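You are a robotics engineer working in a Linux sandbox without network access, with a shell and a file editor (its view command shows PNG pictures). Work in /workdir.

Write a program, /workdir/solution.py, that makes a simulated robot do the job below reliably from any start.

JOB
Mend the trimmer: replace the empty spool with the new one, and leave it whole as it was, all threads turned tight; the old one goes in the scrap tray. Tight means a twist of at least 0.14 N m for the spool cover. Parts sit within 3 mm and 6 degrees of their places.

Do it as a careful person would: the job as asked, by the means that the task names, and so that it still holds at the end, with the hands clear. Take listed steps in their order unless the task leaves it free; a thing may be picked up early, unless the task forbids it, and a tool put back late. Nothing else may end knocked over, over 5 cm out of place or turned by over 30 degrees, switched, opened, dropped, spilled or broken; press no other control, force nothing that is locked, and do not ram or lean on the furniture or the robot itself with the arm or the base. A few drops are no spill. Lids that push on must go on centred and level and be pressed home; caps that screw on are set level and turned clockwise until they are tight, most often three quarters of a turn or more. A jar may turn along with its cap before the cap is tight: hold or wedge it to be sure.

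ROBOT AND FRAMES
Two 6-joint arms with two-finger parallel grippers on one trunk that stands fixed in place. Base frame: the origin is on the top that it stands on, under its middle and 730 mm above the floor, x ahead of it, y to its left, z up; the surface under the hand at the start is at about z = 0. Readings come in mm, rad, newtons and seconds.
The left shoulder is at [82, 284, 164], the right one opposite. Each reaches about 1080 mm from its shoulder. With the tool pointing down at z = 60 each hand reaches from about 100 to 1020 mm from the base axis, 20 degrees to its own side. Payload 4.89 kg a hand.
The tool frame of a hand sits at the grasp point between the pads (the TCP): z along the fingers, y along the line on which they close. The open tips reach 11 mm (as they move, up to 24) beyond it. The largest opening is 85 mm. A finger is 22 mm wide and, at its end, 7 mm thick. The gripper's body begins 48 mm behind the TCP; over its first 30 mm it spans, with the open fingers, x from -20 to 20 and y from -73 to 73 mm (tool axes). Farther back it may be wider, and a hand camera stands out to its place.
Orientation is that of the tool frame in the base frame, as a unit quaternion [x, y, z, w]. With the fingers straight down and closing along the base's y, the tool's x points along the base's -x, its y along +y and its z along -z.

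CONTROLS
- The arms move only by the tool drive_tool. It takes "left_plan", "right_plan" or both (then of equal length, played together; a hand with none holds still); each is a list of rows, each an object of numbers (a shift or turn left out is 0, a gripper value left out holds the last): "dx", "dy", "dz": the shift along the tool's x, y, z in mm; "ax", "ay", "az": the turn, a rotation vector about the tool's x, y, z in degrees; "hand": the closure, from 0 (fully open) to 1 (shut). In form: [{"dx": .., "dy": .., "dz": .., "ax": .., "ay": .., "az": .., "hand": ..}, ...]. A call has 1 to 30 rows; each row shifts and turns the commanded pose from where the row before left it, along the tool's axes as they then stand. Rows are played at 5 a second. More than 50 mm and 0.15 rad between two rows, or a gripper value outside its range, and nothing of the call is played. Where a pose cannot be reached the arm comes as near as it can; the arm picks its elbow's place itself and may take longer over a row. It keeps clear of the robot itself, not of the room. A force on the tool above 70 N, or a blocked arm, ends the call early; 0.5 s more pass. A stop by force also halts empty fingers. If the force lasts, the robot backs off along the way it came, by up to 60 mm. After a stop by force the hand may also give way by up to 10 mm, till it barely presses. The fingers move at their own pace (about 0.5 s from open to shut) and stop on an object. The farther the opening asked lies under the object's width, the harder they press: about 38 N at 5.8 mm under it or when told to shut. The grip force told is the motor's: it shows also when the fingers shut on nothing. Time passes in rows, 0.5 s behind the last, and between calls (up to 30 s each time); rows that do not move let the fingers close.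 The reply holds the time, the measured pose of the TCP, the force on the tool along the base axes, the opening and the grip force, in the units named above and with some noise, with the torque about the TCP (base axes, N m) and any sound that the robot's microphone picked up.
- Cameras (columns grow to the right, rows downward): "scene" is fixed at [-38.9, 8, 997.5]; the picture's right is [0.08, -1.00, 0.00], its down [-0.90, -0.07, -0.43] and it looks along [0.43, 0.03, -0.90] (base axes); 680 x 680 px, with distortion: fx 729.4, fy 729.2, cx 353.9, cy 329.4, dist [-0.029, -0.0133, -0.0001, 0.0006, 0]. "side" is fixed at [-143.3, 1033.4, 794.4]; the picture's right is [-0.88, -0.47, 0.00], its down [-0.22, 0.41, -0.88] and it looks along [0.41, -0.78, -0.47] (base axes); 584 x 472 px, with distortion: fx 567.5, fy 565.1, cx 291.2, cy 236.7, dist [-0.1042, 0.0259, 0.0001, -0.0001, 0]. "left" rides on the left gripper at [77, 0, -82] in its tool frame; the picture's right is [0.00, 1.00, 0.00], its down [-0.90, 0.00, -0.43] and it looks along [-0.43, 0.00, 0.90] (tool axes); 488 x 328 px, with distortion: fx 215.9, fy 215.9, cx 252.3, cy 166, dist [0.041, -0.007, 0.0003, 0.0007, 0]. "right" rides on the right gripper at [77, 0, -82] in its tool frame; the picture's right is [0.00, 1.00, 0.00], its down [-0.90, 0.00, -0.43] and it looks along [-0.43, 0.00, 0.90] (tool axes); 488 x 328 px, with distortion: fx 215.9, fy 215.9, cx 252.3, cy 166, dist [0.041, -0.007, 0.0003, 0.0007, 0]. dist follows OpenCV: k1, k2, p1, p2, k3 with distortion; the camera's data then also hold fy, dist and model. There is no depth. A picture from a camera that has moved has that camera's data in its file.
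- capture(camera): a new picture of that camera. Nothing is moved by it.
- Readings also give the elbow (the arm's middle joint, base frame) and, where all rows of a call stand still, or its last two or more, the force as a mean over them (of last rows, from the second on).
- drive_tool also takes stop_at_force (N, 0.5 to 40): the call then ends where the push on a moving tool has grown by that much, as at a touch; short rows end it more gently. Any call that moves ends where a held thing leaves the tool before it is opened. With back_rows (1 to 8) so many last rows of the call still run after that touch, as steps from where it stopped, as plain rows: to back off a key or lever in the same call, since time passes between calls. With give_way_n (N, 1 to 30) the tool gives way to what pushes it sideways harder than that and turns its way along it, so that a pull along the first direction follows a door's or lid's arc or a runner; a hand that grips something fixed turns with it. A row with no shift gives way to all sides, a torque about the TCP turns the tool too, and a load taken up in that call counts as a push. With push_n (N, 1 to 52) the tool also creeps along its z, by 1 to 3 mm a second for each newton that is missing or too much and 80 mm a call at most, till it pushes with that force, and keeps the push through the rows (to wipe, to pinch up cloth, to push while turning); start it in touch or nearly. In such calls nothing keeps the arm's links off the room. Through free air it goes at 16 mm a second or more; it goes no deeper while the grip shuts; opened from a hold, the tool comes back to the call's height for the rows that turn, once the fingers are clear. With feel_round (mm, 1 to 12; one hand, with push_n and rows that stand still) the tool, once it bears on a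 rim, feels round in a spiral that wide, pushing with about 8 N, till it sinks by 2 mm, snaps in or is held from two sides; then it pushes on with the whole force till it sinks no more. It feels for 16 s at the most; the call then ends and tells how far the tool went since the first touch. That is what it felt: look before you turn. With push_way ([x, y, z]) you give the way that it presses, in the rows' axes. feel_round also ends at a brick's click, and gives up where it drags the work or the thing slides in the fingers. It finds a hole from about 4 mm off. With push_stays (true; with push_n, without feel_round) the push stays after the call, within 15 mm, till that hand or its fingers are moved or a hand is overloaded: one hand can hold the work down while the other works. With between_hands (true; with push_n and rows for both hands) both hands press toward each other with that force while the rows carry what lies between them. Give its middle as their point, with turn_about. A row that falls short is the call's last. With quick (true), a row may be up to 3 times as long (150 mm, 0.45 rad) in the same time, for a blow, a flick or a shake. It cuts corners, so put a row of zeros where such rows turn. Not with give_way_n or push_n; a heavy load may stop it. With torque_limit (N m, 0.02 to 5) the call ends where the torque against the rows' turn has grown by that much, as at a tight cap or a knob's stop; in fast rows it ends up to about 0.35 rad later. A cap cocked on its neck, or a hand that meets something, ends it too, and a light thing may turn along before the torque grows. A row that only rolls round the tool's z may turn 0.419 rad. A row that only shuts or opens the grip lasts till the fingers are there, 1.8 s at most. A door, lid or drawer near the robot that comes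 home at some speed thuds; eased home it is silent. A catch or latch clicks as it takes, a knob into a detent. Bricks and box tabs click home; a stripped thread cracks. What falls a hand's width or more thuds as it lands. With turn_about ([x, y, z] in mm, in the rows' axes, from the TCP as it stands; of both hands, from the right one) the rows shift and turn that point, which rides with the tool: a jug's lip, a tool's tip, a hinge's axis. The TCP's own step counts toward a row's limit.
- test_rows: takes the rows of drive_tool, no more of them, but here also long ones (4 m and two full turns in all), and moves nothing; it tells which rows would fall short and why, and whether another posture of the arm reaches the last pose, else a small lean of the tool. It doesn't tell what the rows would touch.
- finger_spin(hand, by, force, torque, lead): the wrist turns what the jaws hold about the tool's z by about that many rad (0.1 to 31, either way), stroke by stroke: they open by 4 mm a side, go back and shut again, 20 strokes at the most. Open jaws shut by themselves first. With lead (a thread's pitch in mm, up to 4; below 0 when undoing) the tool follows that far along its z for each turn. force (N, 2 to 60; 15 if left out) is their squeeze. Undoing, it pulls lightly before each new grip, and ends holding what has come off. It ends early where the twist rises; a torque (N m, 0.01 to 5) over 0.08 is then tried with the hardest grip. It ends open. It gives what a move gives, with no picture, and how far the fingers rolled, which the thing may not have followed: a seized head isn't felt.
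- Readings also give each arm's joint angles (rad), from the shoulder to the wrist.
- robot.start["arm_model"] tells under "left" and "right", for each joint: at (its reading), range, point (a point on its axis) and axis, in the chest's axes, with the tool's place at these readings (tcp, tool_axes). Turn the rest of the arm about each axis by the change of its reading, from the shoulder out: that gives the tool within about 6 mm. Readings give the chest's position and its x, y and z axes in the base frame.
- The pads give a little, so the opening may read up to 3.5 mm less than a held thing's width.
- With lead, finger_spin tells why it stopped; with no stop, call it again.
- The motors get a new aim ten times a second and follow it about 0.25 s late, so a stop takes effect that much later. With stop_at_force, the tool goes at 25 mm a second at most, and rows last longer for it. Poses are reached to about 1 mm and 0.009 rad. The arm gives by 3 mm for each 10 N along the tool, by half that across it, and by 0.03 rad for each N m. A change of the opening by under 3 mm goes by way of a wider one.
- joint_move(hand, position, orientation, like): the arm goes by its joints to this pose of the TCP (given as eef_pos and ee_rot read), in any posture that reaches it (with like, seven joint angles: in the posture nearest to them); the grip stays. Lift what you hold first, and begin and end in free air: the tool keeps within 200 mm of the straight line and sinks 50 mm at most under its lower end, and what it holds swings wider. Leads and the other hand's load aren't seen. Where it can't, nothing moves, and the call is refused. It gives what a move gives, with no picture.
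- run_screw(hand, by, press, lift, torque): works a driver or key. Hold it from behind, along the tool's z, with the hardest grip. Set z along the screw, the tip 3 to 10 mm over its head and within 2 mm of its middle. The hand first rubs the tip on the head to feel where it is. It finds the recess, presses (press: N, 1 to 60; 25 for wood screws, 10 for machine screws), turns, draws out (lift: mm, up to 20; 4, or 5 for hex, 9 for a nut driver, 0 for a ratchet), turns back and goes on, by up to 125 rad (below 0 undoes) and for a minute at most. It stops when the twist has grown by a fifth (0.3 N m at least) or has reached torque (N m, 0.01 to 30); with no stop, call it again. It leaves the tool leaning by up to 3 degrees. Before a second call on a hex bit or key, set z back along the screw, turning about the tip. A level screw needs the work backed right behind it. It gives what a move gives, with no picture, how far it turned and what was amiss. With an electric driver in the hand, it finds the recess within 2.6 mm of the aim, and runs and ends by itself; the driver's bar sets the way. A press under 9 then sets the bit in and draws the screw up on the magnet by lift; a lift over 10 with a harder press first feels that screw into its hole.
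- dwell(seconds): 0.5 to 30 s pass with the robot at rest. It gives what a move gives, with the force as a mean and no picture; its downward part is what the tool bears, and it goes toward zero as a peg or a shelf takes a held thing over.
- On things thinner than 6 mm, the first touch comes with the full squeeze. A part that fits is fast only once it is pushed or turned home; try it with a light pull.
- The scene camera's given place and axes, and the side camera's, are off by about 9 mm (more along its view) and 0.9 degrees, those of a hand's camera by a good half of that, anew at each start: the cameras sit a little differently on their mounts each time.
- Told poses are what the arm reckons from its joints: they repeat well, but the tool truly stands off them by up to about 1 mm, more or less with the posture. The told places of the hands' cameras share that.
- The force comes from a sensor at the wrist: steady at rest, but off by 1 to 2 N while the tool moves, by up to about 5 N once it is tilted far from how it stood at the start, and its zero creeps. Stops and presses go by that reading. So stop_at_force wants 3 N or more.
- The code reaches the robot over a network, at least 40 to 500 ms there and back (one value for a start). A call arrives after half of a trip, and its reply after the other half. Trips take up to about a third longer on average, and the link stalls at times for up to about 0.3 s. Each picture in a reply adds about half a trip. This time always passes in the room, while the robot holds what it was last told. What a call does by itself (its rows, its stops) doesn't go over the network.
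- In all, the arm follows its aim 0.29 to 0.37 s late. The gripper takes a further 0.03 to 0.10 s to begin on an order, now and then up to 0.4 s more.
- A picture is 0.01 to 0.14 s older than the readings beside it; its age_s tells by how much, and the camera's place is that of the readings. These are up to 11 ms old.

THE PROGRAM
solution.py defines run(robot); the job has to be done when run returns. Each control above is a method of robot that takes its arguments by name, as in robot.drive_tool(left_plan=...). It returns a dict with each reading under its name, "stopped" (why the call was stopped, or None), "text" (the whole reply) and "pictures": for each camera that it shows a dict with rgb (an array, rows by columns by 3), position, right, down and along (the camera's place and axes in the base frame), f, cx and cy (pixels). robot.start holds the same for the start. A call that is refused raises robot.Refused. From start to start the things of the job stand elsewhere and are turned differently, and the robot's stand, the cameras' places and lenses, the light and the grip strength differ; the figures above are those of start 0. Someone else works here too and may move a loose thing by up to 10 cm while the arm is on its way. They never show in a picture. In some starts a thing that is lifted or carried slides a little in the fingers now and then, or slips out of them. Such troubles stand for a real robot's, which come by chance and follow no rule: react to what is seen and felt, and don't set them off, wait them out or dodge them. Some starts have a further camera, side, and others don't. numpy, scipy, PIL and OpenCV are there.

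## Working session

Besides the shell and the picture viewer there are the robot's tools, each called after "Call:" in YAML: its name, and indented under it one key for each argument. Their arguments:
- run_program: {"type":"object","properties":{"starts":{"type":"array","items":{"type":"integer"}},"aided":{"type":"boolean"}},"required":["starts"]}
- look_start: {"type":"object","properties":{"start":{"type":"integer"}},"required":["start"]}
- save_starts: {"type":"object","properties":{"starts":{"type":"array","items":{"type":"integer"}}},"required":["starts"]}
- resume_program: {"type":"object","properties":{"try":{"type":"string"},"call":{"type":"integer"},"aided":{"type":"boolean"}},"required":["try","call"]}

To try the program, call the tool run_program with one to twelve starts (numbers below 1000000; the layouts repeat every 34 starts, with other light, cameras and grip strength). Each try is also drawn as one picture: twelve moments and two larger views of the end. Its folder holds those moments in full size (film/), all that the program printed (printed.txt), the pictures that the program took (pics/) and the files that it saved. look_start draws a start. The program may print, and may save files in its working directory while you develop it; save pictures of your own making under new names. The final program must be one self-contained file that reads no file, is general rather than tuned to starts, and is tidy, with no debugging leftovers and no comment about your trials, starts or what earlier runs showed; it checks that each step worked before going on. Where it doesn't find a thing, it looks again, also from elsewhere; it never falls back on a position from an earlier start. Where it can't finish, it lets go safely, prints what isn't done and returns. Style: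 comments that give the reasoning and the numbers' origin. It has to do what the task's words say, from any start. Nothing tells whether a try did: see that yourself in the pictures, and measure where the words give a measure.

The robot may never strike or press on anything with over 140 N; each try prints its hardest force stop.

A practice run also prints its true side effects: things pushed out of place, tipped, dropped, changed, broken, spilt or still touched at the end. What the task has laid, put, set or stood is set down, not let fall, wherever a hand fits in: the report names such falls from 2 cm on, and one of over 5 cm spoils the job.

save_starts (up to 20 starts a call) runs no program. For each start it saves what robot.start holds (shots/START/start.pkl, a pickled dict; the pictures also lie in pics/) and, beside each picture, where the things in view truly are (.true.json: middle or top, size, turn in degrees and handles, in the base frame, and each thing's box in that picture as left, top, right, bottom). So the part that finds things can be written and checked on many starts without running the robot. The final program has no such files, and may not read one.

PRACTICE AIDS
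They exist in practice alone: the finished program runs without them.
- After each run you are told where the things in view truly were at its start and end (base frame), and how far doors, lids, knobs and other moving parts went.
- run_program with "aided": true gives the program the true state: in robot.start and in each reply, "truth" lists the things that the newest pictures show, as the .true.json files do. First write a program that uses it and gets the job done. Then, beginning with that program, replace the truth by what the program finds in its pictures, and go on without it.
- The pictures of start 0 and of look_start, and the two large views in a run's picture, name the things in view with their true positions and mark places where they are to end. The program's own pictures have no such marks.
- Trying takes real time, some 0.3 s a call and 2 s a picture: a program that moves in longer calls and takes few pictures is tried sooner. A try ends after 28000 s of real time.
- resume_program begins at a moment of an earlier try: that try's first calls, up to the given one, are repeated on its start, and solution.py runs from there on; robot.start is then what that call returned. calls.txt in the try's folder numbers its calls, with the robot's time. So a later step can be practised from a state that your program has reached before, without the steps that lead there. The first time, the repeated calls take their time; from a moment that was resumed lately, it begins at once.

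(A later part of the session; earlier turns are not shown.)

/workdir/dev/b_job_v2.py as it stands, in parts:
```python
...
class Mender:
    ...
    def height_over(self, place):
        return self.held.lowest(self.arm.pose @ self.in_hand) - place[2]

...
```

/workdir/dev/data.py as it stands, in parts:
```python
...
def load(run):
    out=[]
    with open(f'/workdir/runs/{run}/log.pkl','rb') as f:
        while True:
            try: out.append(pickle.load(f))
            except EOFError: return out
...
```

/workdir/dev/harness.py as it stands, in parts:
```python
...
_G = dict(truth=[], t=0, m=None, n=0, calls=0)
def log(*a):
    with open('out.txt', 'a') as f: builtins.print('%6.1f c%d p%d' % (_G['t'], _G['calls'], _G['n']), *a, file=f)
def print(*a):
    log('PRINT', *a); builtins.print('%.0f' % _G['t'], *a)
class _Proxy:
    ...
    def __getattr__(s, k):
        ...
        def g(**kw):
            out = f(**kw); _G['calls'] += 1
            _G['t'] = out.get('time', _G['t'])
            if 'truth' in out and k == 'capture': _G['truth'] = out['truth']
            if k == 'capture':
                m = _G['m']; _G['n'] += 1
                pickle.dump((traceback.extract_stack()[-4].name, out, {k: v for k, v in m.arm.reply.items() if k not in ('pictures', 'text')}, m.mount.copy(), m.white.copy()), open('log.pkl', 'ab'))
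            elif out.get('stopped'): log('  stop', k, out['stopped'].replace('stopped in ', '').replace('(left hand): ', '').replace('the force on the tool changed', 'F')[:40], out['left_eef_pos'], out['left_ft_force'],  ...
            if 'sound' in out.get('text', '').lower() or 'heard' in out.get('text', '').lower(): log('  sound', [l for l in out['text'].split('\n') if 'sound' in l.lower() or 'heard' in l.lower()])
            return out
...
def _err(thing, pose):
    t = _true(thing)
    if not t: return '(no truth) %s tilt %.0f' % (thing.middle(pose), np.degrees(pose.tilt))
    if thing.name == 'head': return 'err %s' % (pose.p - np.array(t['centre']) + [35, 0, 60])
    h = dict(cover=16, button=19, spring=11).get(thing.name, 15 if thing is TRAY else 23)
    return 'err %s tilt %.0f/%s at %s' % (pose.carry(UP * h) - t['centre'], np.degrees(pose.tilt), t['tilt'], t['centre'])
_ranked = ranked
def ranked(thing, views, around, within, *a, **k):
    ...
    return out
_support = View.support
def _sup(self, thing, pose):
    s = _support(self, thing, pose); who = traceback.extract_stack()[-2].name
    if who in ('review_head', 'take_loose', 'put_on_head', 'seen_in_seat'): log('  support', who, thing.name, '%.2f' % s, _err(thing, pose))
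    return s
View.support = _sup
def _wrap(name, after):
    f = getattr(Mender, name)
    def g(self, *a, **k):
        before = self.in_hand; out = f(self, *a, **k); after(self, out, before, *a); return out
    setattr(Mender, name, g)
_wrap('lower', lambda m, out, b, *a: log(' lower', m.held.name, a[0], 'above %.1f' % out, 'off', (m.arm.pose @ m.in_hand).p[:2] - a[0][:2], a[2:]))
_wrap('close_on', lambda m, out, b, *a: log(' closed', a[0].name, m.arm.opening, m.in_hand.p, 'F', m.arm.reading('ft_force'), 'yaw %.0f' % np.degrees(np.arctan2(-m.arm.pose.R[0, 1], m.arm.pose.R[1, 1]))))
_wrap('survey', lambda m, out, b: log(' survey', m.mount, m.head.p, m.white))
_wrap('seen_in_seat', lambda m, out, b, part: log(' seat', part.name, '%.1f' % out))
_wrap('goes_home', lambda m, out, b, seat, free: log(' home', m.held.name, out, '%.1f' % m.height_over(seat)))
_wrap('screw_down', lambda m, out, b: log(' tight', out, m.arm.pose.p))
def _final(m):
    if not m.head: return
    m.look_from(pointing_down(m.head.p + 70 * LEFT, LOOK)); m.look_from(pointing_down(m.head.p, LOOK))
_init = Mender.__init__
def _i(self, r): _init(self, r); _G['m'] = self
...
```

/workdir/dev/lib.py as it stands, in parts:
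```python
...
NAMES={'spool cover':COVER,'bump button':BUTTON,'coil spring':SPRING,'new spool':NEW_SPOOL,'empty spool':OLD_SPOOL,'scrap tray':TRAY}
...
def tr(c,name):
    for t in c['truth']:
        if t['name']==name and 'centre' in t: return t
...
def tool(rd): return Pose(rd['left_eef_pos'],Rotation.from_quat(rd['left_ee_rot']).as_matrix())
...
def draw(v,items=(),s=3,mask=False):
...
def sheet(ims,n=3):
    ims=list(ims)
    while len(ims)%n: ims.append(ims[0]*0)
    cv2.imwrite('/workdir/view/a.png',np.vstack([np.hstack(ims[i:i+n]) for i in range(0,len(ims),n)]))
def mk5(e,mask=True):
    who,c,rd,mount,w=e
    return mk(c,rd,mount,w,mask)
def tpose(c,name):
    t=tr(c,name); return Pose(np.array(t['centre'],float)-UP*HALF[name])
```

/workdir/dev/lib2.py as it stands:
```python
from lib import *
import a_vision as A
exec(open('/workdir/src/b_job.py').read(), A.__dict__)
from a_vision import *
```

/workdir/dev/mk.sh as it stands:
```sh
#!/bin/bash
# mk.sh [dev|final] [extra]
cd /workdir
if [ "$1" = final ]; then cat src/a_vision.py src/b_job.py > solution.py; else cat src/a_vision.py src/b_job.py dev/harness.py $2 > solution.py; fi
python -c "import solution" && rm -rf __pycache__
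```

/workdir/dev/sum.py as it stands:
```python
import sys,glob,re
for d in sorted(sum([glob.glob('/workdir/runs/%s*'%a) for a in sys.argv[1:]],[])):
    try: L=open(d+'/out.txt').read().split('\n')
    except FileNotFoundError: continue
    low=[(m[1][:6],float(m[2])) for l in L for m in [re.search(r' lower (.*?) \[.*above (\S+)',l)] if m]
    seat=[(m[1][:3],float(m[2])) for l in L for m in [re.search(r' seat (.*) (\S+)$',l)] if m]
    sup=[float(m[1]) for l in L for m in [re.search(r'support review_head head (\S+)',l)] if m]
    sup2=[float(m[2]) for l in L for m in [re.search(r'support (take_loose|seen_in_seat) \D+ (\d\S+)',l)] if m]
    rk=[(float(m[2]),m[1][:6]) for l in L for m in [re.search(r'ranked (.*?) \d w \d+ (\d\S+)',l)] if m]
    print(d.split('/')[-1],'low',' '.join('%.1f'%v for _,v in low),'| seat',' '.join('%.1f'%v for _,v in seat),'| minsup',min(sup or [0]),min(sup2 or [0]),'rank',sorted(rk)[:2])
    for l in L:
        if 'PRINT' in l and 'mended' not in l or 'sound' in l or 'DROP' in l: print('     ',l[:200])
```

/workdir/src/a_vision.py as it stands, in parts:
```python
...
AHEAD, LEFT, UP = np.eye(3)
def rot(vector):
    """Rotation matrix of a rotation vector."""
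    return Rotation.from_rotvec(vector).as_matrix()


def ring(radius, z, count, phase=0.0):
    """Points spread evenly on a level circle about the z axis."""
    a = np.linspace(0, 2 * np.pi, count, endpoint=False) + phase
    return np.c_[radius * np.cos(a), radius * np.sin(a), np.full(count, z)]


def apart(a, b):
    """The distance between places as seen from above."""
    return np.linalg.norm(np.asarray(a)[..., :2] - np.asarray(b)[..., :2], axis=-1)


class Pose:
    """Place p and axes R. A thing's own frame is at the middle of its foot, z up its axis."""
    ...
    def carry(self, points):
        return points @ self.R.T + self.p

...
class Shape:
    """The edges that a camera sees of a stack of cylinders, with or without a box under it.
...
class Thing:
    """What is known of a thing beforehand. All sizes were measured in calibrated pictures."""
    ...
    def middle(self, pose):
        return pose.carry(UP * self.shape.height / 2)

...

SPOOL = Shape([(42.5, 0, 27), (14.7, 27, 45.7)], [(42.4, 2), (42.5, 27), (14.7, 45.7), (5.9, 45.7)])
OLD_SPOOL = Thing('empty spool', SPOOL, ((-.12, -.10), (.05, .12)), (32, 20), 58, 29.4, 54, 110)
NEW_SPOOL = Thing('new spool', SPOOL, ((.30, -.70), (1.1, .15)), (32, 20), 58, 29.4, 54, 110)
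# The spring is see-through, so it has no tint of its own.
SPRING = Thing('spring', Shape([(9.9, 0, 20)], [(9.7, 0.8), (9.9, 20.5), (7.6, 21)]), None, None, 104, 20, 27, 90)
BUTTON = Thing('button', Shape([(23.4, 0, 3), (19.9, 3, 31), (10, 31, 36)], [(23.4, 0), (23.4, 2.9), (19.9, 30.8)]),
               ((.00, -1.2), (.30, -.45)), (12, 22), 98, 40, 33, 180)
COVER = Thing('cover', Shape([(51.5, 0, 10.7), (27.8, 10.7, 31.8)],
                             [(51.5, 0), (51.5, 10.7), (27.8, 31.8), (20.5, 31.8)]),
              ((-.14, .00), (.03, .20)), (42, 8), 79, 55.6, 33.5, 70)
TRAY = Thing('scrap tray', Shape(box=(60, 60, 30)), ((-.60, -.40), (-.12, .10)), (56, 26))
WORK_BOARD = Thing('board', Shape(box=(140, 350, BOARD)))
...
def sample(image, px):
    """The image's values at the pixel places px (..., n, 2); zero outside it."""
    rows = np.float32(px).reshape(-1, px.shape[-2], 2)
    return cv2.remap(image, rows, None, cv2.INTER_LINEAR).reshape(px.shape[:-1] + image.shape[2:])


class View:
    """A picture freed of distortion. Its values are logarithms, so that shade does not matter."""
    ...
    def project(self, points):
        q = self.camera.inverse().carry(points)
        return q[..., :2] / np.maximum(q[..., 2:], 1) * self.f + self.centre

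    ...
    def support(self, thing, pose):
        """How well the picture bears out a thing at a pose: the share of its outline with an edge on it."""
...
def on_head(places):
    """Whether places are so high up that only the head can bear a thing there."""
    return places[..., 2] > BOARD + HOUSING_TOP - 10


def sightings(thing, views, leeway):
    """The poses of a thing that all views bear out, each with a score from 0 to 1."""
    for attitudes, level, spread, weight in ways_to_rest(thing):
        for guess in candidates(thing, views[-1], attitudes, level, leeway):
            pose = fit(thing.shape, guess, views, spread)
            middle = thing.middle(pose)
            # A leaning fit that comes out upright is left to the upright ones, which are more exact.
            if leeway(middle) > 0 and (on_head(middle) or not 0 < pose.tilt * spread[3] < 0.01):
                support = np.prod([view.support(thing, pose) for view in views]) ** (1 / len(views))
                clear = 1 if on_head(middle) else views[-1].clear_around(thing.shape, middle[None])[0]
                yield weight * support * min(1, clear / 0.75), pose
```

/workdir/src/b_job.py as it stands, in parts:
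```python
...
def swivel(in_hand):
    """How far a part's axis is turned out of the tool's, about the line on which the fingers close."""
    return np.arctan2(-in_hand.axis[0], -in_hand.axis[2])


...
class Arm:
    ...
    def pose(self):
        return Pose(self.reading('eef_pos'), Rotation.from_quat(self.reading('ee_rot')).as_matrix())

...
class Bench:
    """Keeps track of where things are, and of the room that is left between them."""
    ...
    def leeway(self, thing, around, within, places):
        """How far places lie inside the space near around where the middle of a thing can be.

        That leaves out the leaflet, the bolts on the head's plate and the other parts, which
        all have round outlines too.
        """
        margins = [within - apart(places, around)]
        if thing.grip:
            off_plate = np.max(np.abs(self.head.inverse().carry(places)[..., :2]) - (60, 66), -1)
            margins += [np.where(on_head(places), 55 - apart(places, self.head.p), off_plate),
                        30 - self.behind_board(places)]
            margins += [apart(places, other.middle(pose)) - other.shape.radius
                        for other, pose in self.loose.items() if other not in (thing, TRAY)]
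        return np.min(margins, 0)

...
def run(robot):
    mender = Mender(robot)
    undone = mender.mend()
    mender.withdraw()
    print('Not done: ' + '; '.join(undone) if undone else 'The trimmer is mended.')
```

```bash
cd /workdir && python - <<'E'
def rep(t,a,b):
    assert t.count(a)==1,(a,t.count(a)); return t.replace(a,b)
a=open('src/a_vision.py').read()
a=rep(a,"(on_head(middle) or not 0 < pose.tilt * spread[3] < 0.01)","not guess.tilt > 0.1 > pose.tilt")
open('src/a_vision.py','w').write(a)
h=open('dev/harness.py').read()
i=h.index("_ranked = ranked"); j=h.index("_support = View.support")
h=h[:i]+'''_sightings = sightings
def sightings(thing, views, leeway):
    t0 = _time.process_time(); out = sorted(_sightings(thing, views, leeway), key=lambda e: -e[0])
    other = [(round(float(s), 2), thing.middle(p).astype(int).tolist()) for s, p in out if np.linalg.norm(thing.middle(p) - thing.middle(out[0][1])) > 25][:1]
    log(' ranked', thing.name, len(views), 'w', leeway.args[2], *(['%.2f' % out[0][0], _err(thing, out[0][1])] if out else ['none']), 'other', other, '%.1fs' % (_time.process_time() - t0))
    return out
'''+h[j:]
h=rep(h,"'take_loose', 'put_on_head'","'pick_up'")
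h=rep(h,"""log(' lower', m.held.name, a[0], 'above %.1f' % out, 'off', (m.arm.pose @ m.in_hand).p[:2] - a[0][:2], a[2:]))""","""log(' lower', m.held.name, (a[0] @ m.in_hand).p, 'above %.1f' % out, 'off', m.arm.pose.p[:2] - a[0].p[:2], _att(a[0])))""")
h=rep(h,"""'yaw %.0f' % np.degrees(np.arctan2(-m.arm.pose.R[0, 1], m.arm.pose.R[1, 1]))""","""_att(m.arm.pose), 'swivel %.0f' % np.degrees(swivel(m.in_hand))""")
h=rep(h,"def _wrap(","""def _att(t): return 'yaw %.0f lean %.0f' % (np.degrees(np.arctan2(-t.R[0, 1], t.R[1, 1])), 180 - np.degrees(t.tilt))
def _wrap(""")
h=rep(h,"m.head.p, m.white))","m.head.p, m.white, m.board.p))")
h=rep(h,"lambda m, out, b, seat, free: log(' home', m.held.name, out, '%.1f' % m.height_over(seat))","lambda m, out, b, tool, free: log(' home', m.held.name, out, '%.1f' % (m.arm.pose.p[2] - tool.p[2]))")
h=rep(h,"out = f(**kw); _G['calls'] += 1\n","out = f(**kw); _G['calls'] += k != 'test_rows'\n            if k == 'test_rows' and 'fall short' in out['text']: log('  short', out['text'][:110])\n")
i=h.index("def _final"); j=h.index("_init = Mender")
h=h[:i]+h[j:]
open('dev/harness.py','w').write(h)
E
cat > dev/u8.py <<'E'
# offline: true and false scores of all things in all logged pairs of views
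from lib2 import *
import glob,sys
from multiprocessing import Pool
class FA: base=np.array([60,420,164.])
def one(run):
    L=load(run); out=[]; hy=tr(L[6][1],'bump button')['centre'][1]
    b=Bench(FA); b.head=Pose([360,hy,12]); b.board=Pose([365,hy,0]); known={}
    for a,c in zip(L[6:],L[7:]):
        for n,th in NAMES.items():
            if tr(c[1],n): known[th]=np.array(tr(c[1],n)['centre'],float)
        if a[0] not in('search','look_twice','<listcomp>') or c[0]!=a[0]: continue
        pa,pb=np.array(a[2]['left_eef_pos']),np.array(c[2]['left_eef_pos'])
        if abs(np.linalg.norm(pa-pb)-70)>4 or abs(pb[2]-215)<5: continue
        vs=[mk5(a),mk5(c)]
        b.loose={th:Pose(p-UP*th.shape.height/2) for th,p in known.items() if apart(p,b.head.p)>60}
        for n,th in NAMES.items():
            if th is TRAY: continue
            t=tr(c[1],n); T=F=0; w=None; t0=time.process_time()
            for s,p in sightings(th,vs,partial(b.leeway,th,pb,400)):
                m=th.middle(p)
                if th in known and np.linalg.norm(m-known[th])<15: T=max(T,s)
                elif s>F: F,w=s,m
            seated=th in known and apart(known[th],b.head.p)<10
            out.append((run,th.name,int(pb[2]),bool(t),seated,apart(known.get(th,pb+999),pb),T,F,w,time.process_time()-t0))
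    return out
runs=sorted(p.split('/')[-2] for a in sys.argv[1:] for p in glob.glob('/workdir/runs/%s*/log.pkl'%a))
with Pool(2) as P: R=sum(P.map(one,runs),[])
pickle.dump(R,open('/tmp/u8.pkl','wb'))
for n in NAMES.values():
    r=[x for x in R if x[1]==n.name]
    if not r: continue
    print(n.name,len(r),'time %.1f'%np.mean([x[9] for x in r]))
    print('  close true',np.sort([x[6] for x in r if x[5]<40 and x[2]<200 and not x[4]])[:12])
    print('  far true',np.sort([x[6] for x in r if x[3] and 40<x[5]<220 and not x[4]])[:30])
    print('  seated true',np.sort([x[6] for x in r if x[3] and x[4] and x[5]<220])[::4])
    print('  false',*['%.2f %s z%d %s;'%(x[7],x[0][9:],x[2],x[8].astype(int)) for x in sorted(r,key=lambda x:-x[7])[:6] if x[7]])
E
cd dev && time python u8.py 016 020
```

```text
Still running in the background as job /tmp/bash_jobs.1000/69afefab6b85 (pid 4765).
```

```bash
top -bn1 | head -12; cat /tmp/bash_jobs.1000/69afefab6b85/stdout /tmp/bash_jobs.1000/69afefab6b85/stderr | tail; ls /workdir/runs | grep -c "^016\|^020"
```

```text
top - 15:24:28 up  6:40,  0 users,  load average: 3.94, 3.94, 2.94
Tasks: 85 total, 3 running, 82 sleep, 0 d-sleep, 0 stopped, 0 zombie
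%Cpu(s):100.0 us,  0.0 sy,  0.0 ni,  0.0 id,  0.0 wa,  0.0 hi,  0.0 si,  0.0 st 
MiB Mem :   3984.7 total,   3205.1 free,    670.5 used,    334.9 buff/cache     
MiB Swap:      0.0 total,      0.0 free,      0.0 used.   3314.2 avail Mem 

  PID USER      PR  NI    VIRT    RES    SHR S  %CPU  %MEM     TIME+ COMMAND
 4772 agent     20   0  673860 196892  21512 R  99.3   4.8  19:19.87 python3.13
 4773 agent     20   0  674688 197236  21512 R  99.3   4.8  19:25.79 python3.13
    1 root      10 -10   65956  13736   9956 S   0.0   0.3   1:19.27 process_a+
    2 root      20   0       0      0      0 S   0.0   0.0   0:00.00 kthreadd
    3 root      20   0       0      0      0 S   0.0   0.0   0:00.00 pool_work+
12
```

```bash
kill -- -$(cat /tmp/bash_jobs.1000/69afefab6b85/pid); cd /workdir/dev; export OMP_NUM_THREADS=1 OPENBLAS_NUM_THREADS=1; cat > u9.py <<'E'
from lib2 import *
import cProfile,pstats
class FA: base=np.array([60,420,164.])
L=load('020_start33'); hy=tr(L[6][1],'bump button')['centre'][1]
b=Bench(FA); b.head=Pose([360,hy,12]); b.board=Pose([365,hy,0])
print([e[0] for e in L])
vs=[mk5(L[6]),mk5(L[7])]
for th in (SPRING,COVER,BUTTON,NEW_SPOOL,OLD_SPOOL):
    t0=time.process_time(); R=list(sightings(th,vs,partial(b.leeway,th,b.head.p,400))); print(th.name,len(R),'%.1f'%(time.process_time()-t0))
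cProfile.run('list(sightings(SPRING,vs,partial(b.leeway,SPRING,b.head.p,400)))','/tmp/prof'); pstats.Stats('/tmp/prof').sort_stats('cumtime').print_stats(10)
E
timeout 200 python u9.py | cut -c1-600 | grep -v '^$'
```

```text
['search', 'search', 'survey', 'survey', 'survey', 'survey', 'survey', 'survey', 'review_head', 'review_head', 'review_head', 'review_head', 'search', 'search', 'search', 'search', 'search', 'search', 'take', 'take', 'review_head', 'seen_in_seat', 'review_head', 'search', 'search', 'search', 'search', 'search', 'search', 'search', 'search', 'search', 'search', 'search', 'search', 'search', 'search', 'search', 'search', 'take', 'take', 'review_head', 'seen_in_seat', 'review_head', 'search', 'search', 'take', 'take', 'review_head', 'seen_in_seat', 'review_head', 'search', 'search', 'take', 'take
spring 42 1.5
cover 38 1.3
button 40 0.8
new spool 24 0.7
empty spool 37 2.6
Wed Dec 23 15:24:48 2026    /tmp/prof
         293038 function calls in 1.578 seconds
   Ordered by: cumulative time
   List reduced from 180 to 10 due to restriction <10>
   ncalls  tottime  percall  cumtime  percall filename:lineno(function)
        1    0.000    0.000    1.578    1.578 {built-in method builtins.exec}
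        1    0.000    0.000    1.578    1.578 <string>:1(<module>)
       43    0.002    0.000    1.578    0.037 /workdir/src/a_vision.py:396(sightings)
        7    0.244    0.035    0.940    0.134 /workdir/src/a_vision.py:330(candidates)
       42    0.047    0.001    0.550    0.013 /workdir/src/a_vision.py:291(fit)
      743    0.159    0.000    0.542    0.001 /workdir/src/a_vision.py:227(outlines)
      743    0.090    0.000    0.326    0.000 /workdir/src/a_vision.py:106(edges)
      588    0.099    0.000    0.203    0.000 /workdir/src/a_vision.py:245(edge_offsets)
      588    0.011    0.000    0.200    0.000 /workdir/src/a_vision.py:239(outline)
      155    0.128    0.001    0.128    0.001 {method 'take' of 'numpy.ndarray' objects}
```

```bash
cd /workdir && dev/mk.sh dev && echo built
```

```text
built
```

Call:
run_program:
  starts: [35,32,6,34]
  aided: true

```text
start 35: the program ran to its end; ended at 547 s after 355 calls; force stops 0; side effects: none; picture: runs/024_start35/film.png
truly, at the start (base frame, mm): new spool middle [217.0, 49.0, 34.0], turned 158.0 degrees; bump button middle [360.0, 130.0, 129.0], turned -90.0 degrees; spool cover middle [360.0, 130.0, 107.0], turned -90.0 degrees; scrap tray top [425.0, -145.0, 16.0], turned 90.0 degrees; scrap tray middle [425.0, -145.0, 27.0], turned -90.0 degrees; leaflet middle [629.0, 140.0, 133.0], turned -89.0 degrees; trimmer head middle [395.0, 130.0, 72.0], turned -90.0 degrees
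truly, at the end (base frame, mm): new spool middle [360.0, 130.0, 93.0], turned 100.0 degrees; bump button middle [361.0, 130.0, 129.0], turned -90.0 degrees; spool cover middle [360.0, 130.0, 107.0], turned -96.0 degrees; empty spool middle [425.0, -147.0, 39.0], turned -90.0 degrees; scrap tray top [425.0, -145.0, 16.0], turned 90.0 degrees; scrap tray middle [425.0, -145.0, 27.0], turned -90.0 degrees; trimmer head middle [395.0, 130.0, 72.0], turned -90.0 degrees; grease tin middle [670.0, -290.0, 31.0], turned -90.0 degrees; leaflet middle [629.0, 140.0, 133.0], turned -89.0 degrees; blue t-shirt middle [333.0, -452.0, 48.0], its own corners (two of the hem, then the upper outer ends) [[427.0, -444.0, 8.0], [323.0, -471.0, 6.0], [414.0, -323.0, 16.0], [402.0, -512.0, 5.0]], the middle of its top edge [223.0, -420.0, 9.0], 12% lying open; washing basket middle [325.0, -430.0, 43.0], turned -90.0 degrees; cream work board middle [365.0, 130.0, 6.0], turned -90.0 degrees; hand cleaner tin middle [660.0, -410.0, 50.0], turned -90.0 degrees
389 put the cover on: the cover is no longer where it was seen
547 The trimmer is mended.

start 32: the program ran to its end; ended at 1596 s after 1094 calls; force stops 0; side effects: none; picture: runs/024_start32/film.png
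truly, at the start (base frame, mm): new spool middle [264.0, 32.0, 35.0], turned -170.0 degrees; bump button middle [360.0, 180.0, 129.0], turned -90.0 degrees; spool cover middle [360.0, 180.0, 107.0], turned -90.0 degrees; scrap tray top [425.0, -95.0, 16.0], turned 90.0 degrees; scrap tray middle [425.0, -95.0, 27.0], turned -90.0 degrees; leaflet middle [627.0, 202.0, 133.0], turned -91.0 degrees; grease tin middle [670.0, -240.0, 31.0], turned -90.0 degrees; hand cleaner tin middle [660.0, -360.0, 50.0], turned -90.0 degrees; trimmer head middle [395.0, 180.0, 72.0], turned -90.0 degrees
truly, at the end (base frame, mm): new spool middle [364.0, 182.0, 93.0], turned -172.0 degrees; bump button middle [365.0, 182.0, 129.0], turned -83.0 degrees; spool cover middle [363.0, 182.0, 112.0], turned 95.0 degrees; empty spool middle [426.0, -95.0, 39.0], turned -90.0 degrees; scrap tray top [425.0, -95.0, 16.0], turned 90.0 degrees; scrap tray middle [425.0, -95.0, 27.0], turned -90.0 degrees; grease tin middle [670.0, -240.0, 31.0], turned -90.0 degrees; leaflet middle [627.0, 202.0, 133.0], turned -91.0 degrees; trimmer head middle [398.0, 181.0, 72.0], turned -91.0 degrees; hand cleaner tin middle [660.0, -360.0, 50.0], turned -90.0 degrees; cream work board middle [365.0, 180.0, 6.0], turned -90.0 degrees
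504 put the cover on: the cover does not sit in its place
601 put the cover on: the cover is not to be seen
699 put the cover on: the cover is not to be seen
798 put the cover on: the cover is not to be seen
897 put the cover on: the cover is not to be seen
996 put the cover on: the cover is not to be seen
1096 put the cover on: the cover is not to be seen
1196 put the cover on: the cover is not to be seen
1296 put the cover on: the cover is not to be seen
1395 put the cover on: the cover is not to be seen
1491 put the cover on: the cover is not to be seen
1590 put the cover on: the cover is not to be seen
1596 Not done: put the cover on; tighten the cover; see that the empty spool is still in the tray

start 6: the program ran to its end; ended at 534 s after 316 calls; force stops 0; side effects: none; picture: runs/024_start6/film.png
truly, at the start (base frame, mm): new spool middle [210.0, 58.0, 32.0], turned -162.0 degrees; bump button middle [360.0, 130.0, 129.0], turned -90.0 degrees; spool cover middle [360.0, 130.0, 107.0], turned -90.0 degrees; scrap tray top [251.0, -88.0, 16.0], turned 88.0 degrees; leaflet middle [623.0, 43.0, 133.0], turned -91.0 degrees; grease tin middle [670.0, -290.0, 31.0], turned -90.0 degrees; trimmer head middle [395.0, 130.0, 72.0], turned -90.0 degrees
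truly, at the end (base frame, mm): new spool middle [360.0, 130.0, 93.0], turned -162.0 degrees; bump button middle [360.0, 131.0, 129.0], turned -90.0 degrees; spool cover middle [359.0, 130.0, 107.0], turned -92.0 degrees; empty spool middle [252.0, -88.0, 39.0], turned -101.0 degrees; scrap tray top [251.0, -88.0, 16.0], turned 87.0 degrees; scrap tray middle [251.0, -88.0, 27.0], turned -93.0 degrees; trimmer head middle [394.0, 130.0, 72.0], turned -90.0 degrees; cream work board middle [365.0, 130.0, 6.0], turned -90.0 degrees
534 The trimmer is mended.

start 34: the program ran to its end; ended at 554 s after 350 calls; force stops 0; side effects: none; picture: runs/024_start34/film.png
truly, at the start (base frame, mm): new spool middle [290.0, -59.0, 35.0], turned 31.0 degrees; bump button middle [360.0, 130.0, 129.0], turned -90.0 degrees; spool cover middle [360.0, 130.0, 107.0], turned -90.0 degrees; scrap tray top [425.0, -145.0, 16.0], turned 90.0 degrees; leaflet middle [619.0, 52.0, 133.0], turned -90.0 degrees; trimmer head middle [395.0, 130.0, 72.0], turned -90.0 degrees; cream work board middle [365.0, 130.0, 6.0], turned -90.0 degrees; scrap tray middle [425.0, -145.0, 27.0], turned -90.0 degrees
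truly, at the end (base frame, mm): new spool middle [360.0, 130.0, 93.0], turned 34.0 degrees; bump button middle [360.0, 130.0, 129.0], turned -90.0 degrees; spool cover middle [360.0, 130.0, 107.0], turned -92.0 degrees; empty spool middle [426.0, -145.0, 39.0], turned -90.0 degrees; scrap tray top [425.0, -145.0, 16.0], turned 90.0 degrees; scrap tray middle [425.0, -145.0, 27.0], turned -90.0 degrees; leaflet middle [619.0, 52.0, 133.0], turned -90.0 degrees; trimmer head middle [395.0, 130.0, 72.0], turned -90.0 degrees; grease tin middle [670.0, -290.0, 31.0], turned -90.0 degrees; cream work board middle [365.0, 130.0, 6.0], turned -90.0 degrees; blue t-shirt middle [333.0, -453.0, 48.0], its own corners (two of the hem, then the upper outer ends) [[427.0, -444.0, 8.0], [323.0, -472.0, 6.0], [414.0, -324.0, 16.0], [402.0, -512.0, 5.0]], the middle of its top edge [223.0, -420.0, 9.0], 12% lying open; washing basket middle [325.0, -430.0, 43.0], turned -90.0 degrees
264 put the new spool on: the new spool is not between the fingers
554 The trimmer is mended.
```

```bash
cd /workdir && python dev/sum.py 024 | cut -c1-230 | grep -v "not to be seen"; awk '$1<530' runs/024_start32/out.txt | cut -c1-190 | grep -v "ranked.*tray" | tail -48
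```

```text
024_start32 low 0.5 0.1 -0.3 1.1 -0.1 -0.2 -0.4 37.1 22.8 2.5 | seat 0.2 2.0 1.6 inf | minsup 0.45 0.0 rank [(0.0, 'cover'), (0.0, 'cover')]
       503.8 c251 p43 PRINT put the cover on: the cover does not sit in its place
      1596.1 c805 p307 PRINT Not done: put the cover on; tighten the cover; see that the empty spool is still in the tray
024_start34 low 0.8 -0.4 -1.2 4.5 -0.5 -0.1 -0.0 -0.4 | seat 0.3 1.5 0.3 5.0 0.7 | minsup 0.52 0.51 rank [(0.36, 'spring'), (0.38, 'empty ')]
       263.7 c130 p20 PRINT put the new spool on: the new spool is not between the fingers
024_start35 low 0.4 0.1 -0.1 0.9 -0.4 -0.2 -0.4 22.0 | seat -1.1 1.6 1.4 4.2 0.1 | minsup 0.58 0.58 rank [(0.15, 'cover'), (0.45, 'empty ')]
       389.3 c229 p40 PRINT put the cover on: the cover is no longer where it was seen
024_start6 low 0.5 -0.2 -0.3 2.4 0.4 -0.6 0.0 -0.5 | seat -0.1 2.4 2.3 4.4 -0.0 | minsup 0.52 0.49 rank [(0.52, 'spring'), (0.52, 'spring')]
 307.0 c137 p21  lower new spool [359.72 180.96  70.  ] above -0.1 off [-0.13  0.14] yaw -0 lean 0
 307.0 c137 p21  home new spool True -0.1
 312.1 c141 p22   support seen_in_seat new spool 0.72 err [-0.26  0.12  0.22] tilt 0/0 at [360.0, 181.0, 93.0]
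 312.1 c141 p22  seat new spool 0.2
 313.8 c143 p23   support review_head head 0.73 err [-0.18  0.95  0.  ]
 319.5 c147 p25  ranked spring 2 w 150 0.50 err [-0.41 -0.38  0.02] tilt 0/0 at [415.0, 455.0, 23.0] other [(0.2, [409, 427, 13])] 1.0s
 325.6 c150 p26  ranked spring 3 w 20 0.50 err [-0.33  0.05 -0.  ] tilt 0/0 at [415.0, 455.0, 23.0] other [] 0.5s
 339.5 c159 p27   support pick_up spring 0.64 err [-0.75  0.29 -0.  ] tilt 0/0 at [415.0, 455.0, 23.0]
 342.0 c160 p27  closed spring 19.2 [-0.11 -0.   26.7 ] F [-0.2 -0.3  0. ] yaw 0 lean 0 swivel 0
 348.6 c163 p28   support review_head head 0.63 err [-0.06  1.15  0.  ]
 357.9 c168 p28   stop drive_tool row 10 F by as much as was asked; the co [359.8, 180.8, 142.5] [-0.1, 0.2, 0.3] [-0.05, -0.06, 0.01] 19.2
 357.9 c168 p28  lower spring [359.82 180.95 116.  ] above -0.2 off [ 0.15 -0.15] yaw -0 lean 0
 357.9 c168 p28  home spring True -0.2
 362.8 c172 p29   support seen_in_seat spring 0.63 err [-0.64  0.5   2.04] tilt 0/0 at [360.0, 181.0, 127.0]
 362.8 c172 p29  seat spring 2.0
 364.5 c174 p30   support review_head head 0.69 err [-0.05  1.15 -0.  ]
 369.3 c178 p32  ranked button 2 w 150 0.65 err [ 0.34 -0.14 -0.04] tilt 0/0 at [435.0, 55.0, 31.0] other [(0.0, [435, 13, 18])] 0.5s
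 374.8 c181 p33  ranked button 3 w 20 0.67 err [ 0.25 -0.14 -0.17] tilt 0/0 at [435.0, 55.0, 31.0] other [] 0.6s
 390.0 c191 p34   support pick_up button 0.58 err [ 0.56 -0.09 -0.17] tilt 0/0 at [435.0, 55.0, 31.0]
 392.5 c192 p34  closed button 40.0 [-0.25 -0.   32.97] F [-0.1  0.5  2.7] yaw 0 lean 0 swivel 0
 398.1 c195 p35   support review_head head 0.71 err [0.03 1.47 0.  ]
 406.6 c199 p35   stop drive_tool row 13 F by as much as was asked; the co [360.1, 181.6, 142.6] [-0.1, -0.1, 1.3] [0.0, -0.03, 0.01] 40.0
 406.6 c199 p35  lower button [359.95 181.15 110.  ] above -0.4 off [0.41 0.45] yaw -0 lean 0
 406.6 c199 p35  home button True -0.4
 411.5 c203 p36   support seen_in_seat button 0.69 err [0.43 0.32 1.56] tilt 1/0 at [360.0, 182.0, 129.0]
 411.5 c203 p36  seat button 1.6
 413.3 c205 p37   support review_head head 0.55 err [0.11 0.57 0.  ]
 418.1 c209 p39  ranked cover 2 w 150 0.39 err [-2.72 -2.23 -2.84] tilt 10/0 at [421.0, 331.0, 28.0] other [(0.2, [350, 206, 136])] 1.8s
 426.4 c213 p40  ranked cover 3 w 20 0.36 err [ -0.75   0.14 -12.1 ] tilt 0/0 at [421.0, 331.0, 28.0] other [(0.21, [412, 332, 42])] 0.6s
 445.6 c224 p41   support pick_up cover 0.29 err [-7.5  -2.04 -0.1 ] tilt 0/0 at [421.0, 331.0, 28.0]
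 448.3 c225 p41  closed cover 55.9 [ 0.07  0.   33.09] F [-1.1 -0.1  0.1] yaw -0 lean 0 swivel 0
 454.1 c228 p42   support review_head head 0.45 err [ 0.32  0.5  -0.  ]
 465.6 c235 p42   stop drive_tool row 10 F by as much as was asked; the co [360.1, 180.6, 166.2] [-0.3, -0.2, -0.2] [0.02, -0.06, -0.02] 55.5
 465.6 c235 p42  lower cover [360.11 180.57  96.  ] above 37.1 off [-0.02  0.03] yaw -0 lean 0
 469.7 c236 p42   stop drive_tool row 5 it sank and bears again, or is hel [357.8, 181.4, 150.9] [-1.5, -0.2, 0.1] [0.0, -0.08, -0.01] 55.5
 473.5 c239 p42   stop drive_tool row 3 F by as much as was asked; the com [359.7, 180.4, 151.9] [-1.6, -0.7, 1.1] [0.05, -0.04, 0.0] 55.5
 473.5 c239 p42  lower cover [360.11 180.57  96.  ] above 22.8 off [-0.42 -0.17] yaw -0 lean 0
 481.9 c240 p42   stop drive_tool row 5 it sank and bears again, or is hel [356.9, 179.5, 131.3] [-0.8, 0.0, 0.9] [-0.05, -0.04, 0.0] 55.5
 489.7 c246 p42   stop drive_tool row 3 F by as much as was asked; the com [360.2, 181.6, 131.6] [-1.4, -0.1, 0.1] [0.0, -0.05, 0.0] 55.5
 489.7 c246 p42  lower cover [360.11 180.57  96.  ] above 2.5 off [0.08 1.03] yaw -0 lean 0
 498.6 c247 p42   stop drive_tool row 5 it sank and bears again, or is hel [356.4, 181.8, 127.9] [-0.6, -1.0, 0.3] [-0.04, -0.11, -0.01] 55.5
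 498.6 c247 p42  home cover True -1.2
 503.8 c251 p43   support seen_in_seat cover 0.00 err [-0.47  0.42 -1.04] tilt 2/0 at [363.0, 182.0, 112.0]
 503.8 c251 p43  seat cover inf
 503.8 c251 p43 PRINT put the cover on: the cover does not sit in its place
 512.9 c258 p45  ranked cover 2 w 150 0.13 err [-44.68   6.28  39.65] tilt 69/0 at [363.0, 182.0, 112.0] other [(0.09, [343, 66, 15])] 2.1s
 520.2 c262 p47  ranked cover 2 w 400 0.23 err [-3.68 -4.19 27.33] tilt 35/0 at [363.0, 182.0, 112.0] other [(0.07, [254, 485, 15])] 1.9s
 526.9 c266 p49  ranked cover 2 w 400 0.21 err [-9.27 -6.58 21.83] tilt 29/0 at [363.0, 182.0, 112.0] other [(0.13, [327, 196, 148])] 2.2s
```

```bash
cd /workdir/dev; export OMP_NUM_THREADS=1 OPENBLAS_NUM_THREADS=1; cat > u10.py <<'E'
from lib2 import *
import glob
from multiprocessing import Pool
def one(run):
    L=load(run); out=[]
    for e in L[8:60]:
        v=mk5(e)
        for n,th in NAMES.items():
            t=tr(e[1],n)
            if not t or not th.tint or t['tilt']>5 or abs(e[2]['left_eef_pos'][2]-215)<5: continue
            p=tpose(e[1],n)
            if th is TRAY: p=Pose(p.p,rot(UP*np.radians(t['turn']))) if 'turn' in t else p
            if v.support(Thing('x',th.shape),p)<.3: continue
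            core=v.project(p.carry(ring(*th.core,24))); core=core[sample(v.open,core)>.99]
            if len(core): out.append((run,th.name,*np.median(sample(v.tint,core),0)))
    return out
runs=sorted(p.split('/')[-2] for a in ('016','020','024') for p in glob.glob('/workdir/runs/%s*/log.pkl'%a))
with Pool(2) as P: R=sum(P.map(one,runs),[])
for th in NAMES.values():
    if not th.tint: continue
    print(th.name,th.tint)
    for r in runs:
        a=np.array([x[2:] for x in R if x[0]==r and x[1]==th.name])
        if len(a): print('  %s %.2f..%.2f %.2f..%.2f'%(r[9:],a[:,0].min(),a[:,0].max(),a[:,1].min(),a[:,1].max()),end=' |')
    print()
E
timeout 500 python u10.py; python - <<'E'
import sys; sys.path.insert(0,'.')
from lib2 import *
L=load('024_start32')
sheet([draw(mk5(L[k]),s=1.5) for k in (6,38,40,42)],2)
E
```

```text
cover ((-0.14, 0.0), (0.03, 0.2))
  24 -0.05..-0.00 0.05..0.11 |  25 -0.07..-0.06 0.10..0.12 |  26 -0.09..-0.03 0.07..0.12 |  27 -0.06..-0.04 0.08..0.11 |  15 -0.08..-0.03 0.07..0.11 |  28 -0.07..-0.06 0.10..0.13 |  29 -0.08..-0.04 0.10..0.13 |  30 -0.07..-0.05 0.09..0.12 |  31 -0.06..-0.04 0.10..0.11 |  32 -0.15..-0.01 0.02..0.20 |  33 -0.09..-0.06 0.11..0.14 |  6 -0.07..-0.05 0.10..0.12 |  32 -0.19..0.02 -0.03..0.24 |  34 -0.08..-0.03 0.07..0.12 |  35 -0.07..-0.01 0.06..0.11 |  6 -0.07..-0.05 0.10..0.12 |
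button ((0.0, -1.2), (0.3, -0.45))
  24 0.13..0.19 -0.90..-0.73 |  25 0.14..0.17 -0.99..-0.84 |  26 0.10..0.27 -0.94..-0.55 |  27 0.13..0.20 -0.97..-0.77 |  15 0.09..0.18 -0.98..-0.62 |  28 0.14..0.17 -0.98..-0.82 |  29 0.13..0.20 -1.04..-0.85 |  30 0.14..0.17 -1.02..-0.76 |  31 0.15..0.17 -0.93..-0.80 |  32 0.04..0.10 -0.96..-0.86 |  33 0.13..0.16 -1.01..-0.77 |  6 0.14..0.16 -0.95..-0.79 |  32 0.06..0.22 -1.12..-0.90 |  34 0.14..0.24 -1.02..-0.65 |  35 0.13..0.29 -1.07..-0.84 |  6 0.14..0.15 -0.94..-0.79 |
new spool ((0.3, -0.7), (1.1, 0.15))
  24 0.67..0.81 -0.45..-0.31 |  25 0.71..0.80 -0.55..-0.42 |  26 0.46..0.78 -0.51..-0.15 |  27 0.70..0.82 -0.53..-0.31 |  15 0.37..0.83 -0.56..0.00 |  28 0.68..0.82 -0.54..-0.25 |  29 0.44..0.83 -0.61..0.00 |  30 0.72..0.80 -0.56..-0.36 |  31 0.70..0.82 -0.54..-0.26 |  32 0.35..0.75 -0.60..0.13 |  33 0.66..0.79 -0.52..-0.24 |  32 0.34..0.76 -0.60..0.13 |  34 0.41..0.86 -0.63..0.01 |  35 0.27..0.79 -0.58..-0.14 |  6 0.64..0.79 -0.50..-0.18 |
empty spool ((-0.12, -0.1), (0.05, 0.12))
  24 -0.03..0.00 -0.02..0.02 |  25 -0.03..-0.03 0.01..0.02 |  26 -0.04..-0.00 -0.03..0.02 |  27 -0.04..-0.01 -0.02..0.02 |  15 -0.05..-0.01 -0.03..0.03 |  28 -0.04..-0.03 0.00..0.03 |  29 -0.05..0.03 -0.05..0.04 |  30 -0.05..-0.03 -0.00..0.03 |  31 -0.03..-0.01 -0.01..0.02 |  32 -0.11..0.00 -0.06..0.11 |  33 -0.04..-0.02 -0.01..0.03 |  6 -0.03..-0.01 -0.02..0.02 |  32 -0.11..0.00 -0.06..0.11 |  34 -0.04..0.01 -0.03..0.02 |  35 -0.04..0.04 -0.09..0.02 |  6 -0.03..-0.02 -0.01..0.02 |
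scrap tray ((-0.6, -0.4), (-0.12, 0.1))
  24 -0.45..-0.35 -0.18..-0.12 |  25 -0.41..-0.19 -0.20..-0.11 |  26 -0.36..-0.23 -0.21..-0.03 |  27 -0.38..-0.34 -0.16..-0.12 |  15 -0.37..-0.20 -0.22..-0.09 |  28 -0.41..-0.31 -0.19..-0.14 |  29 -0.31..-0.25 -0.23..-0.09 |  30 -0.43..-0.16 -0.22..-0.08 |  31 -0.41..-0.25 -0.19..-0.14 |  32 -0.39..-0.24 -0.28..-0.16 |  33 -0.43..-0.22 -0.21..-0.10 |  6 -0.40..-0.32 -0.17..-0.07 |  32 -0.39..-0.06 -0.29..-0.13 |  34 -0.43..-0.28 -0.21..-0.04 |  35 -0.27..-0.12 -0.28..-0.15 |  6 -0.39..-0.29 -0.16..-0.11 |
```

View /workdir/view/a.png

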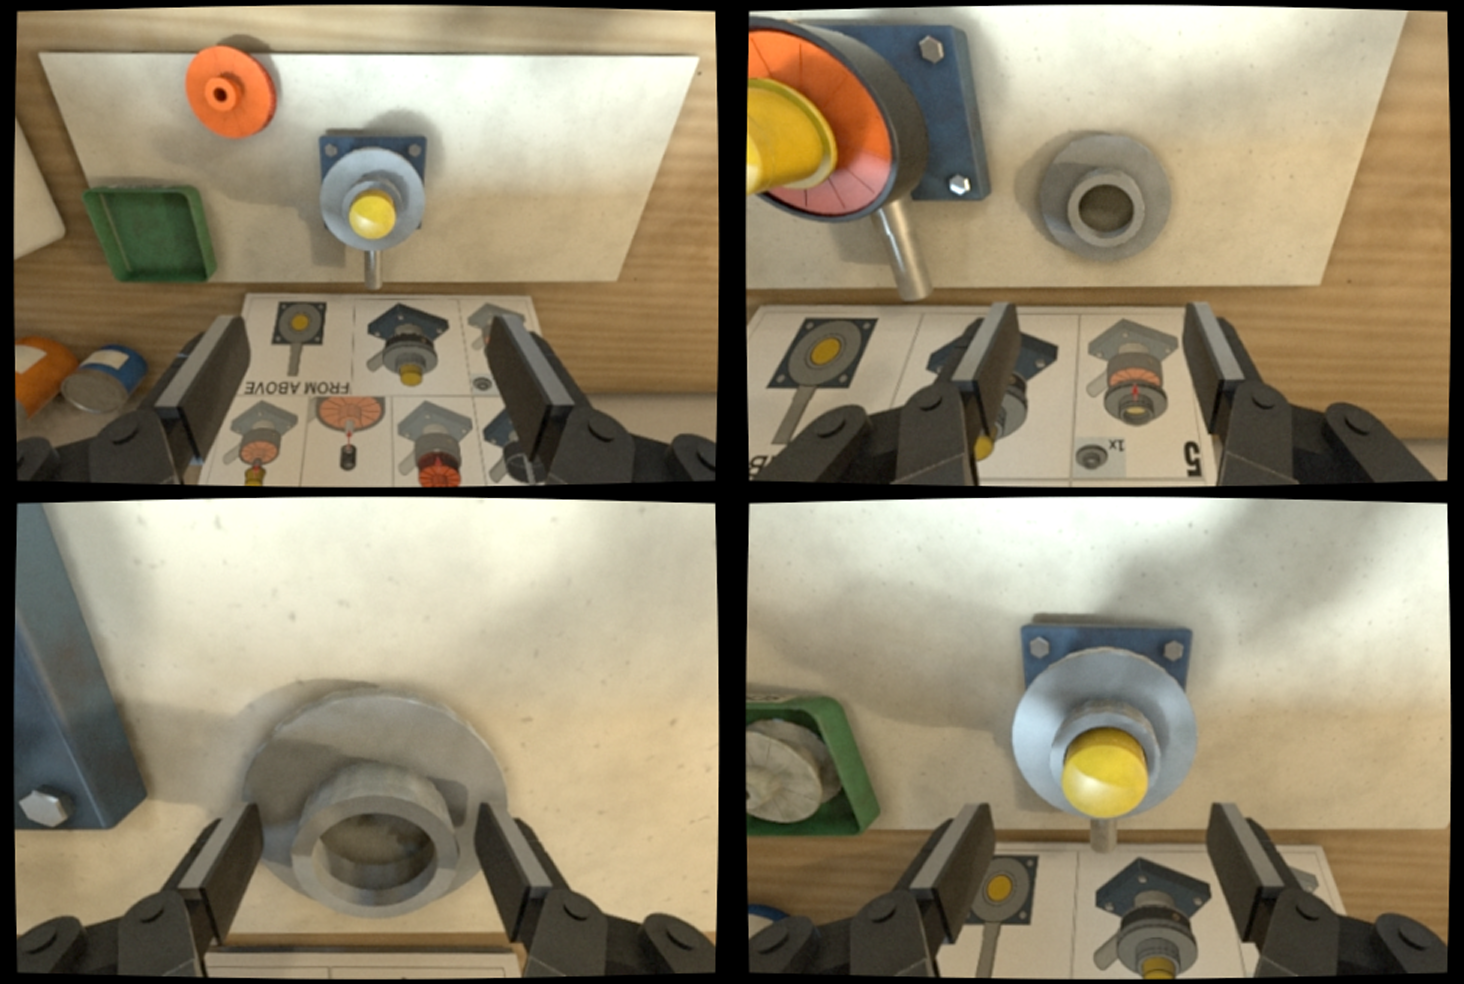

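```bash
cd /workdir && python - <<'E'
def rep(t,a,b):
    assert t.count(a)==1,(a,t.count(a)); return t.replace(a,b)
a=open('src/a_vision.py').read()
a=rep(a,"((-.12, -.10), (.05, .12))","GREY")
a=rep(a,"((.30, -.70), (1.1, .15))","ORANGE")
a=rep(a,"((.00, -1.2), (.30, -.45))","YELLOW")
a=rep(a,"((-.14, .00), (.03, .20))","GREY")
a=rep(a,"((-.60, -.40), (-.12, .10))","GREEN")
a=rep(a,"SPOOL = Shape([(42.5","""# Lamps of different colours shift a tint by up to 0.15 from place to place, so these are wide.
GREY, ORANGE = ((-.35, -.3), (.18, .45)), ((.18, -1.0), (1.3, .35))
YELLOW, GREEN = ((-.15, -1.5), (.45, -.35)), ((-.7, -.55), (.05, .12))
SPOOL = Shape([(42.5""")
open('src/a_vision.py','w').write(a)
b=open('src/b_job.py').read()
b=rep(b,"        if thing.grip:\n            off_plate","        if thing.name != 'head':\n            off_plate")
open('src/b_job.py','w').write(b)
u=open('dev/u8.py').read()
u=rep(u,"        vs=[mk5(a),mk5(c)]\n","        cnt+=1\n        if cnt%3!=1 or cnt>22: continue\n        vs=[mk5(a),mk5(c)]\n")
u=rep(u,"known={}\n","known={}; cnt=0\n")
u=rep(u,"            if th is TRAY: continue\n","")
open('dev/u8.py','w').write(u)
E
cd dev; export OMP_NUM_THREADS=1 OPENBLAS_NUM_THREADS=1; time timeout 570 python u8.py 020_start3[023] 020_start6 020_start15 024 016_start26
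```

```text
cover 42 time 2.9
  close true [0.61 0.71 0.75]
  far true [0.35 0.5  0.64 0.7  0.71]
  seated true [0.]
  false 0.49 33 z329 [384 319  15]; 0.39 33 z190 [386 319  16]; 0.35 6 z327 [346 310  15]; 0.31 34 z190 [421 303  16]; 0.31 6 z328 [334 297  37]; 0.28 32 z278 [354 196 132];
button 42 time 0.6
  close true [0.65 0.65 0.67 0.67 0.72 0.74 0.74]
  far true [0.   0.63 0.64 0.66 0.66 0.67 0.68 0.69 0.7  0.71 0.72 0.73 0.73 0.74 0.74 0.75 0.76 0.76 0.77 0.78 0.8  0.81]
  seated true [0.   0.36]
  false 0.70 6 z327 [418 -27  18]; 0.46 6 z187 [416 -30  18]; 0.43 34 z190 [446   5  18]; 0.39 34 z189 [439  11  18]; 0.31 32 z329 [353 187 144]; 0.27 32 z278 [358 204 143];
spring 42 time 1.7
  close true [0.29 0.42 0.52 0.55]
  far true [0.   0.   0.   0.   0.   0.32 0.37 0.49 0.51 0.52 0.53]
  seated true [0.   0.43]
  false 0.49 6 z190 [503 -81  21]; 0.33 32 z189 [367 140 109]; 0.33 33 z190 [439  12   9]; 0.33 6 z330 [ 234 -204   12]; 0.32 6 z328 [320 157 117]; 0.32 33 z190 [439  -1  10];
new spool 42 time 1.6
  close true [0.74]
  far true [0.   0.   0.   0.   0.42 0.59 0.71 0.81]
  seated true [0 0 0 0]
  false 0.28 30 z189 [365   6  41]; 0.26 6 z327 [206  66  43]; 0.24 33 z329 [355 115 132]; 0.23 35 z190 [337 111 139]; 0.21 35 z189 [330 174 135]; 0.20 30 z189 [333 158 127];
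empty spool 42 time 4.1
  close true [0.38 0.4  0.47 0.49 0.54 0.57 0.57 0.6  0.66]
  far true [0.   0.   0.   0.   0.38 0.39 0.47 0.47 0.53 0.54]
  seated true [0]
  false 0.42 6 z328 [357 130 112]; 0.37 6 z327 [346 137 127]; 0.33 35 z189 [ 427 -149   22]; 0.32 30 z189 [ 428 -147   22]; 0.30 6 z189 [253 -88  22]; 0.30 32 z189 [ 428 -100   22];
scrap tray 42 time 0.5
  close true [0 0 0 0 0 0 0 0 0]
  far true [0.   0.   0.   0.   0.   0.   0.   0.   0.   0.   0.   0.   0.31 0.83]
  seated true []
  false 0.40 33 z329 [432 -24  28]; 0.39 32 z189 [428  24  24]; 0.37 26 z189 [422 -17  33]; 0.36 33 z190 [424 -25  25]; 0.35 34 z189 [425 -28  27]; 0.34 15 z189 [423 -68  31];
real	4m4.666s
user	7m42.877s
sys	0m16.554s
```

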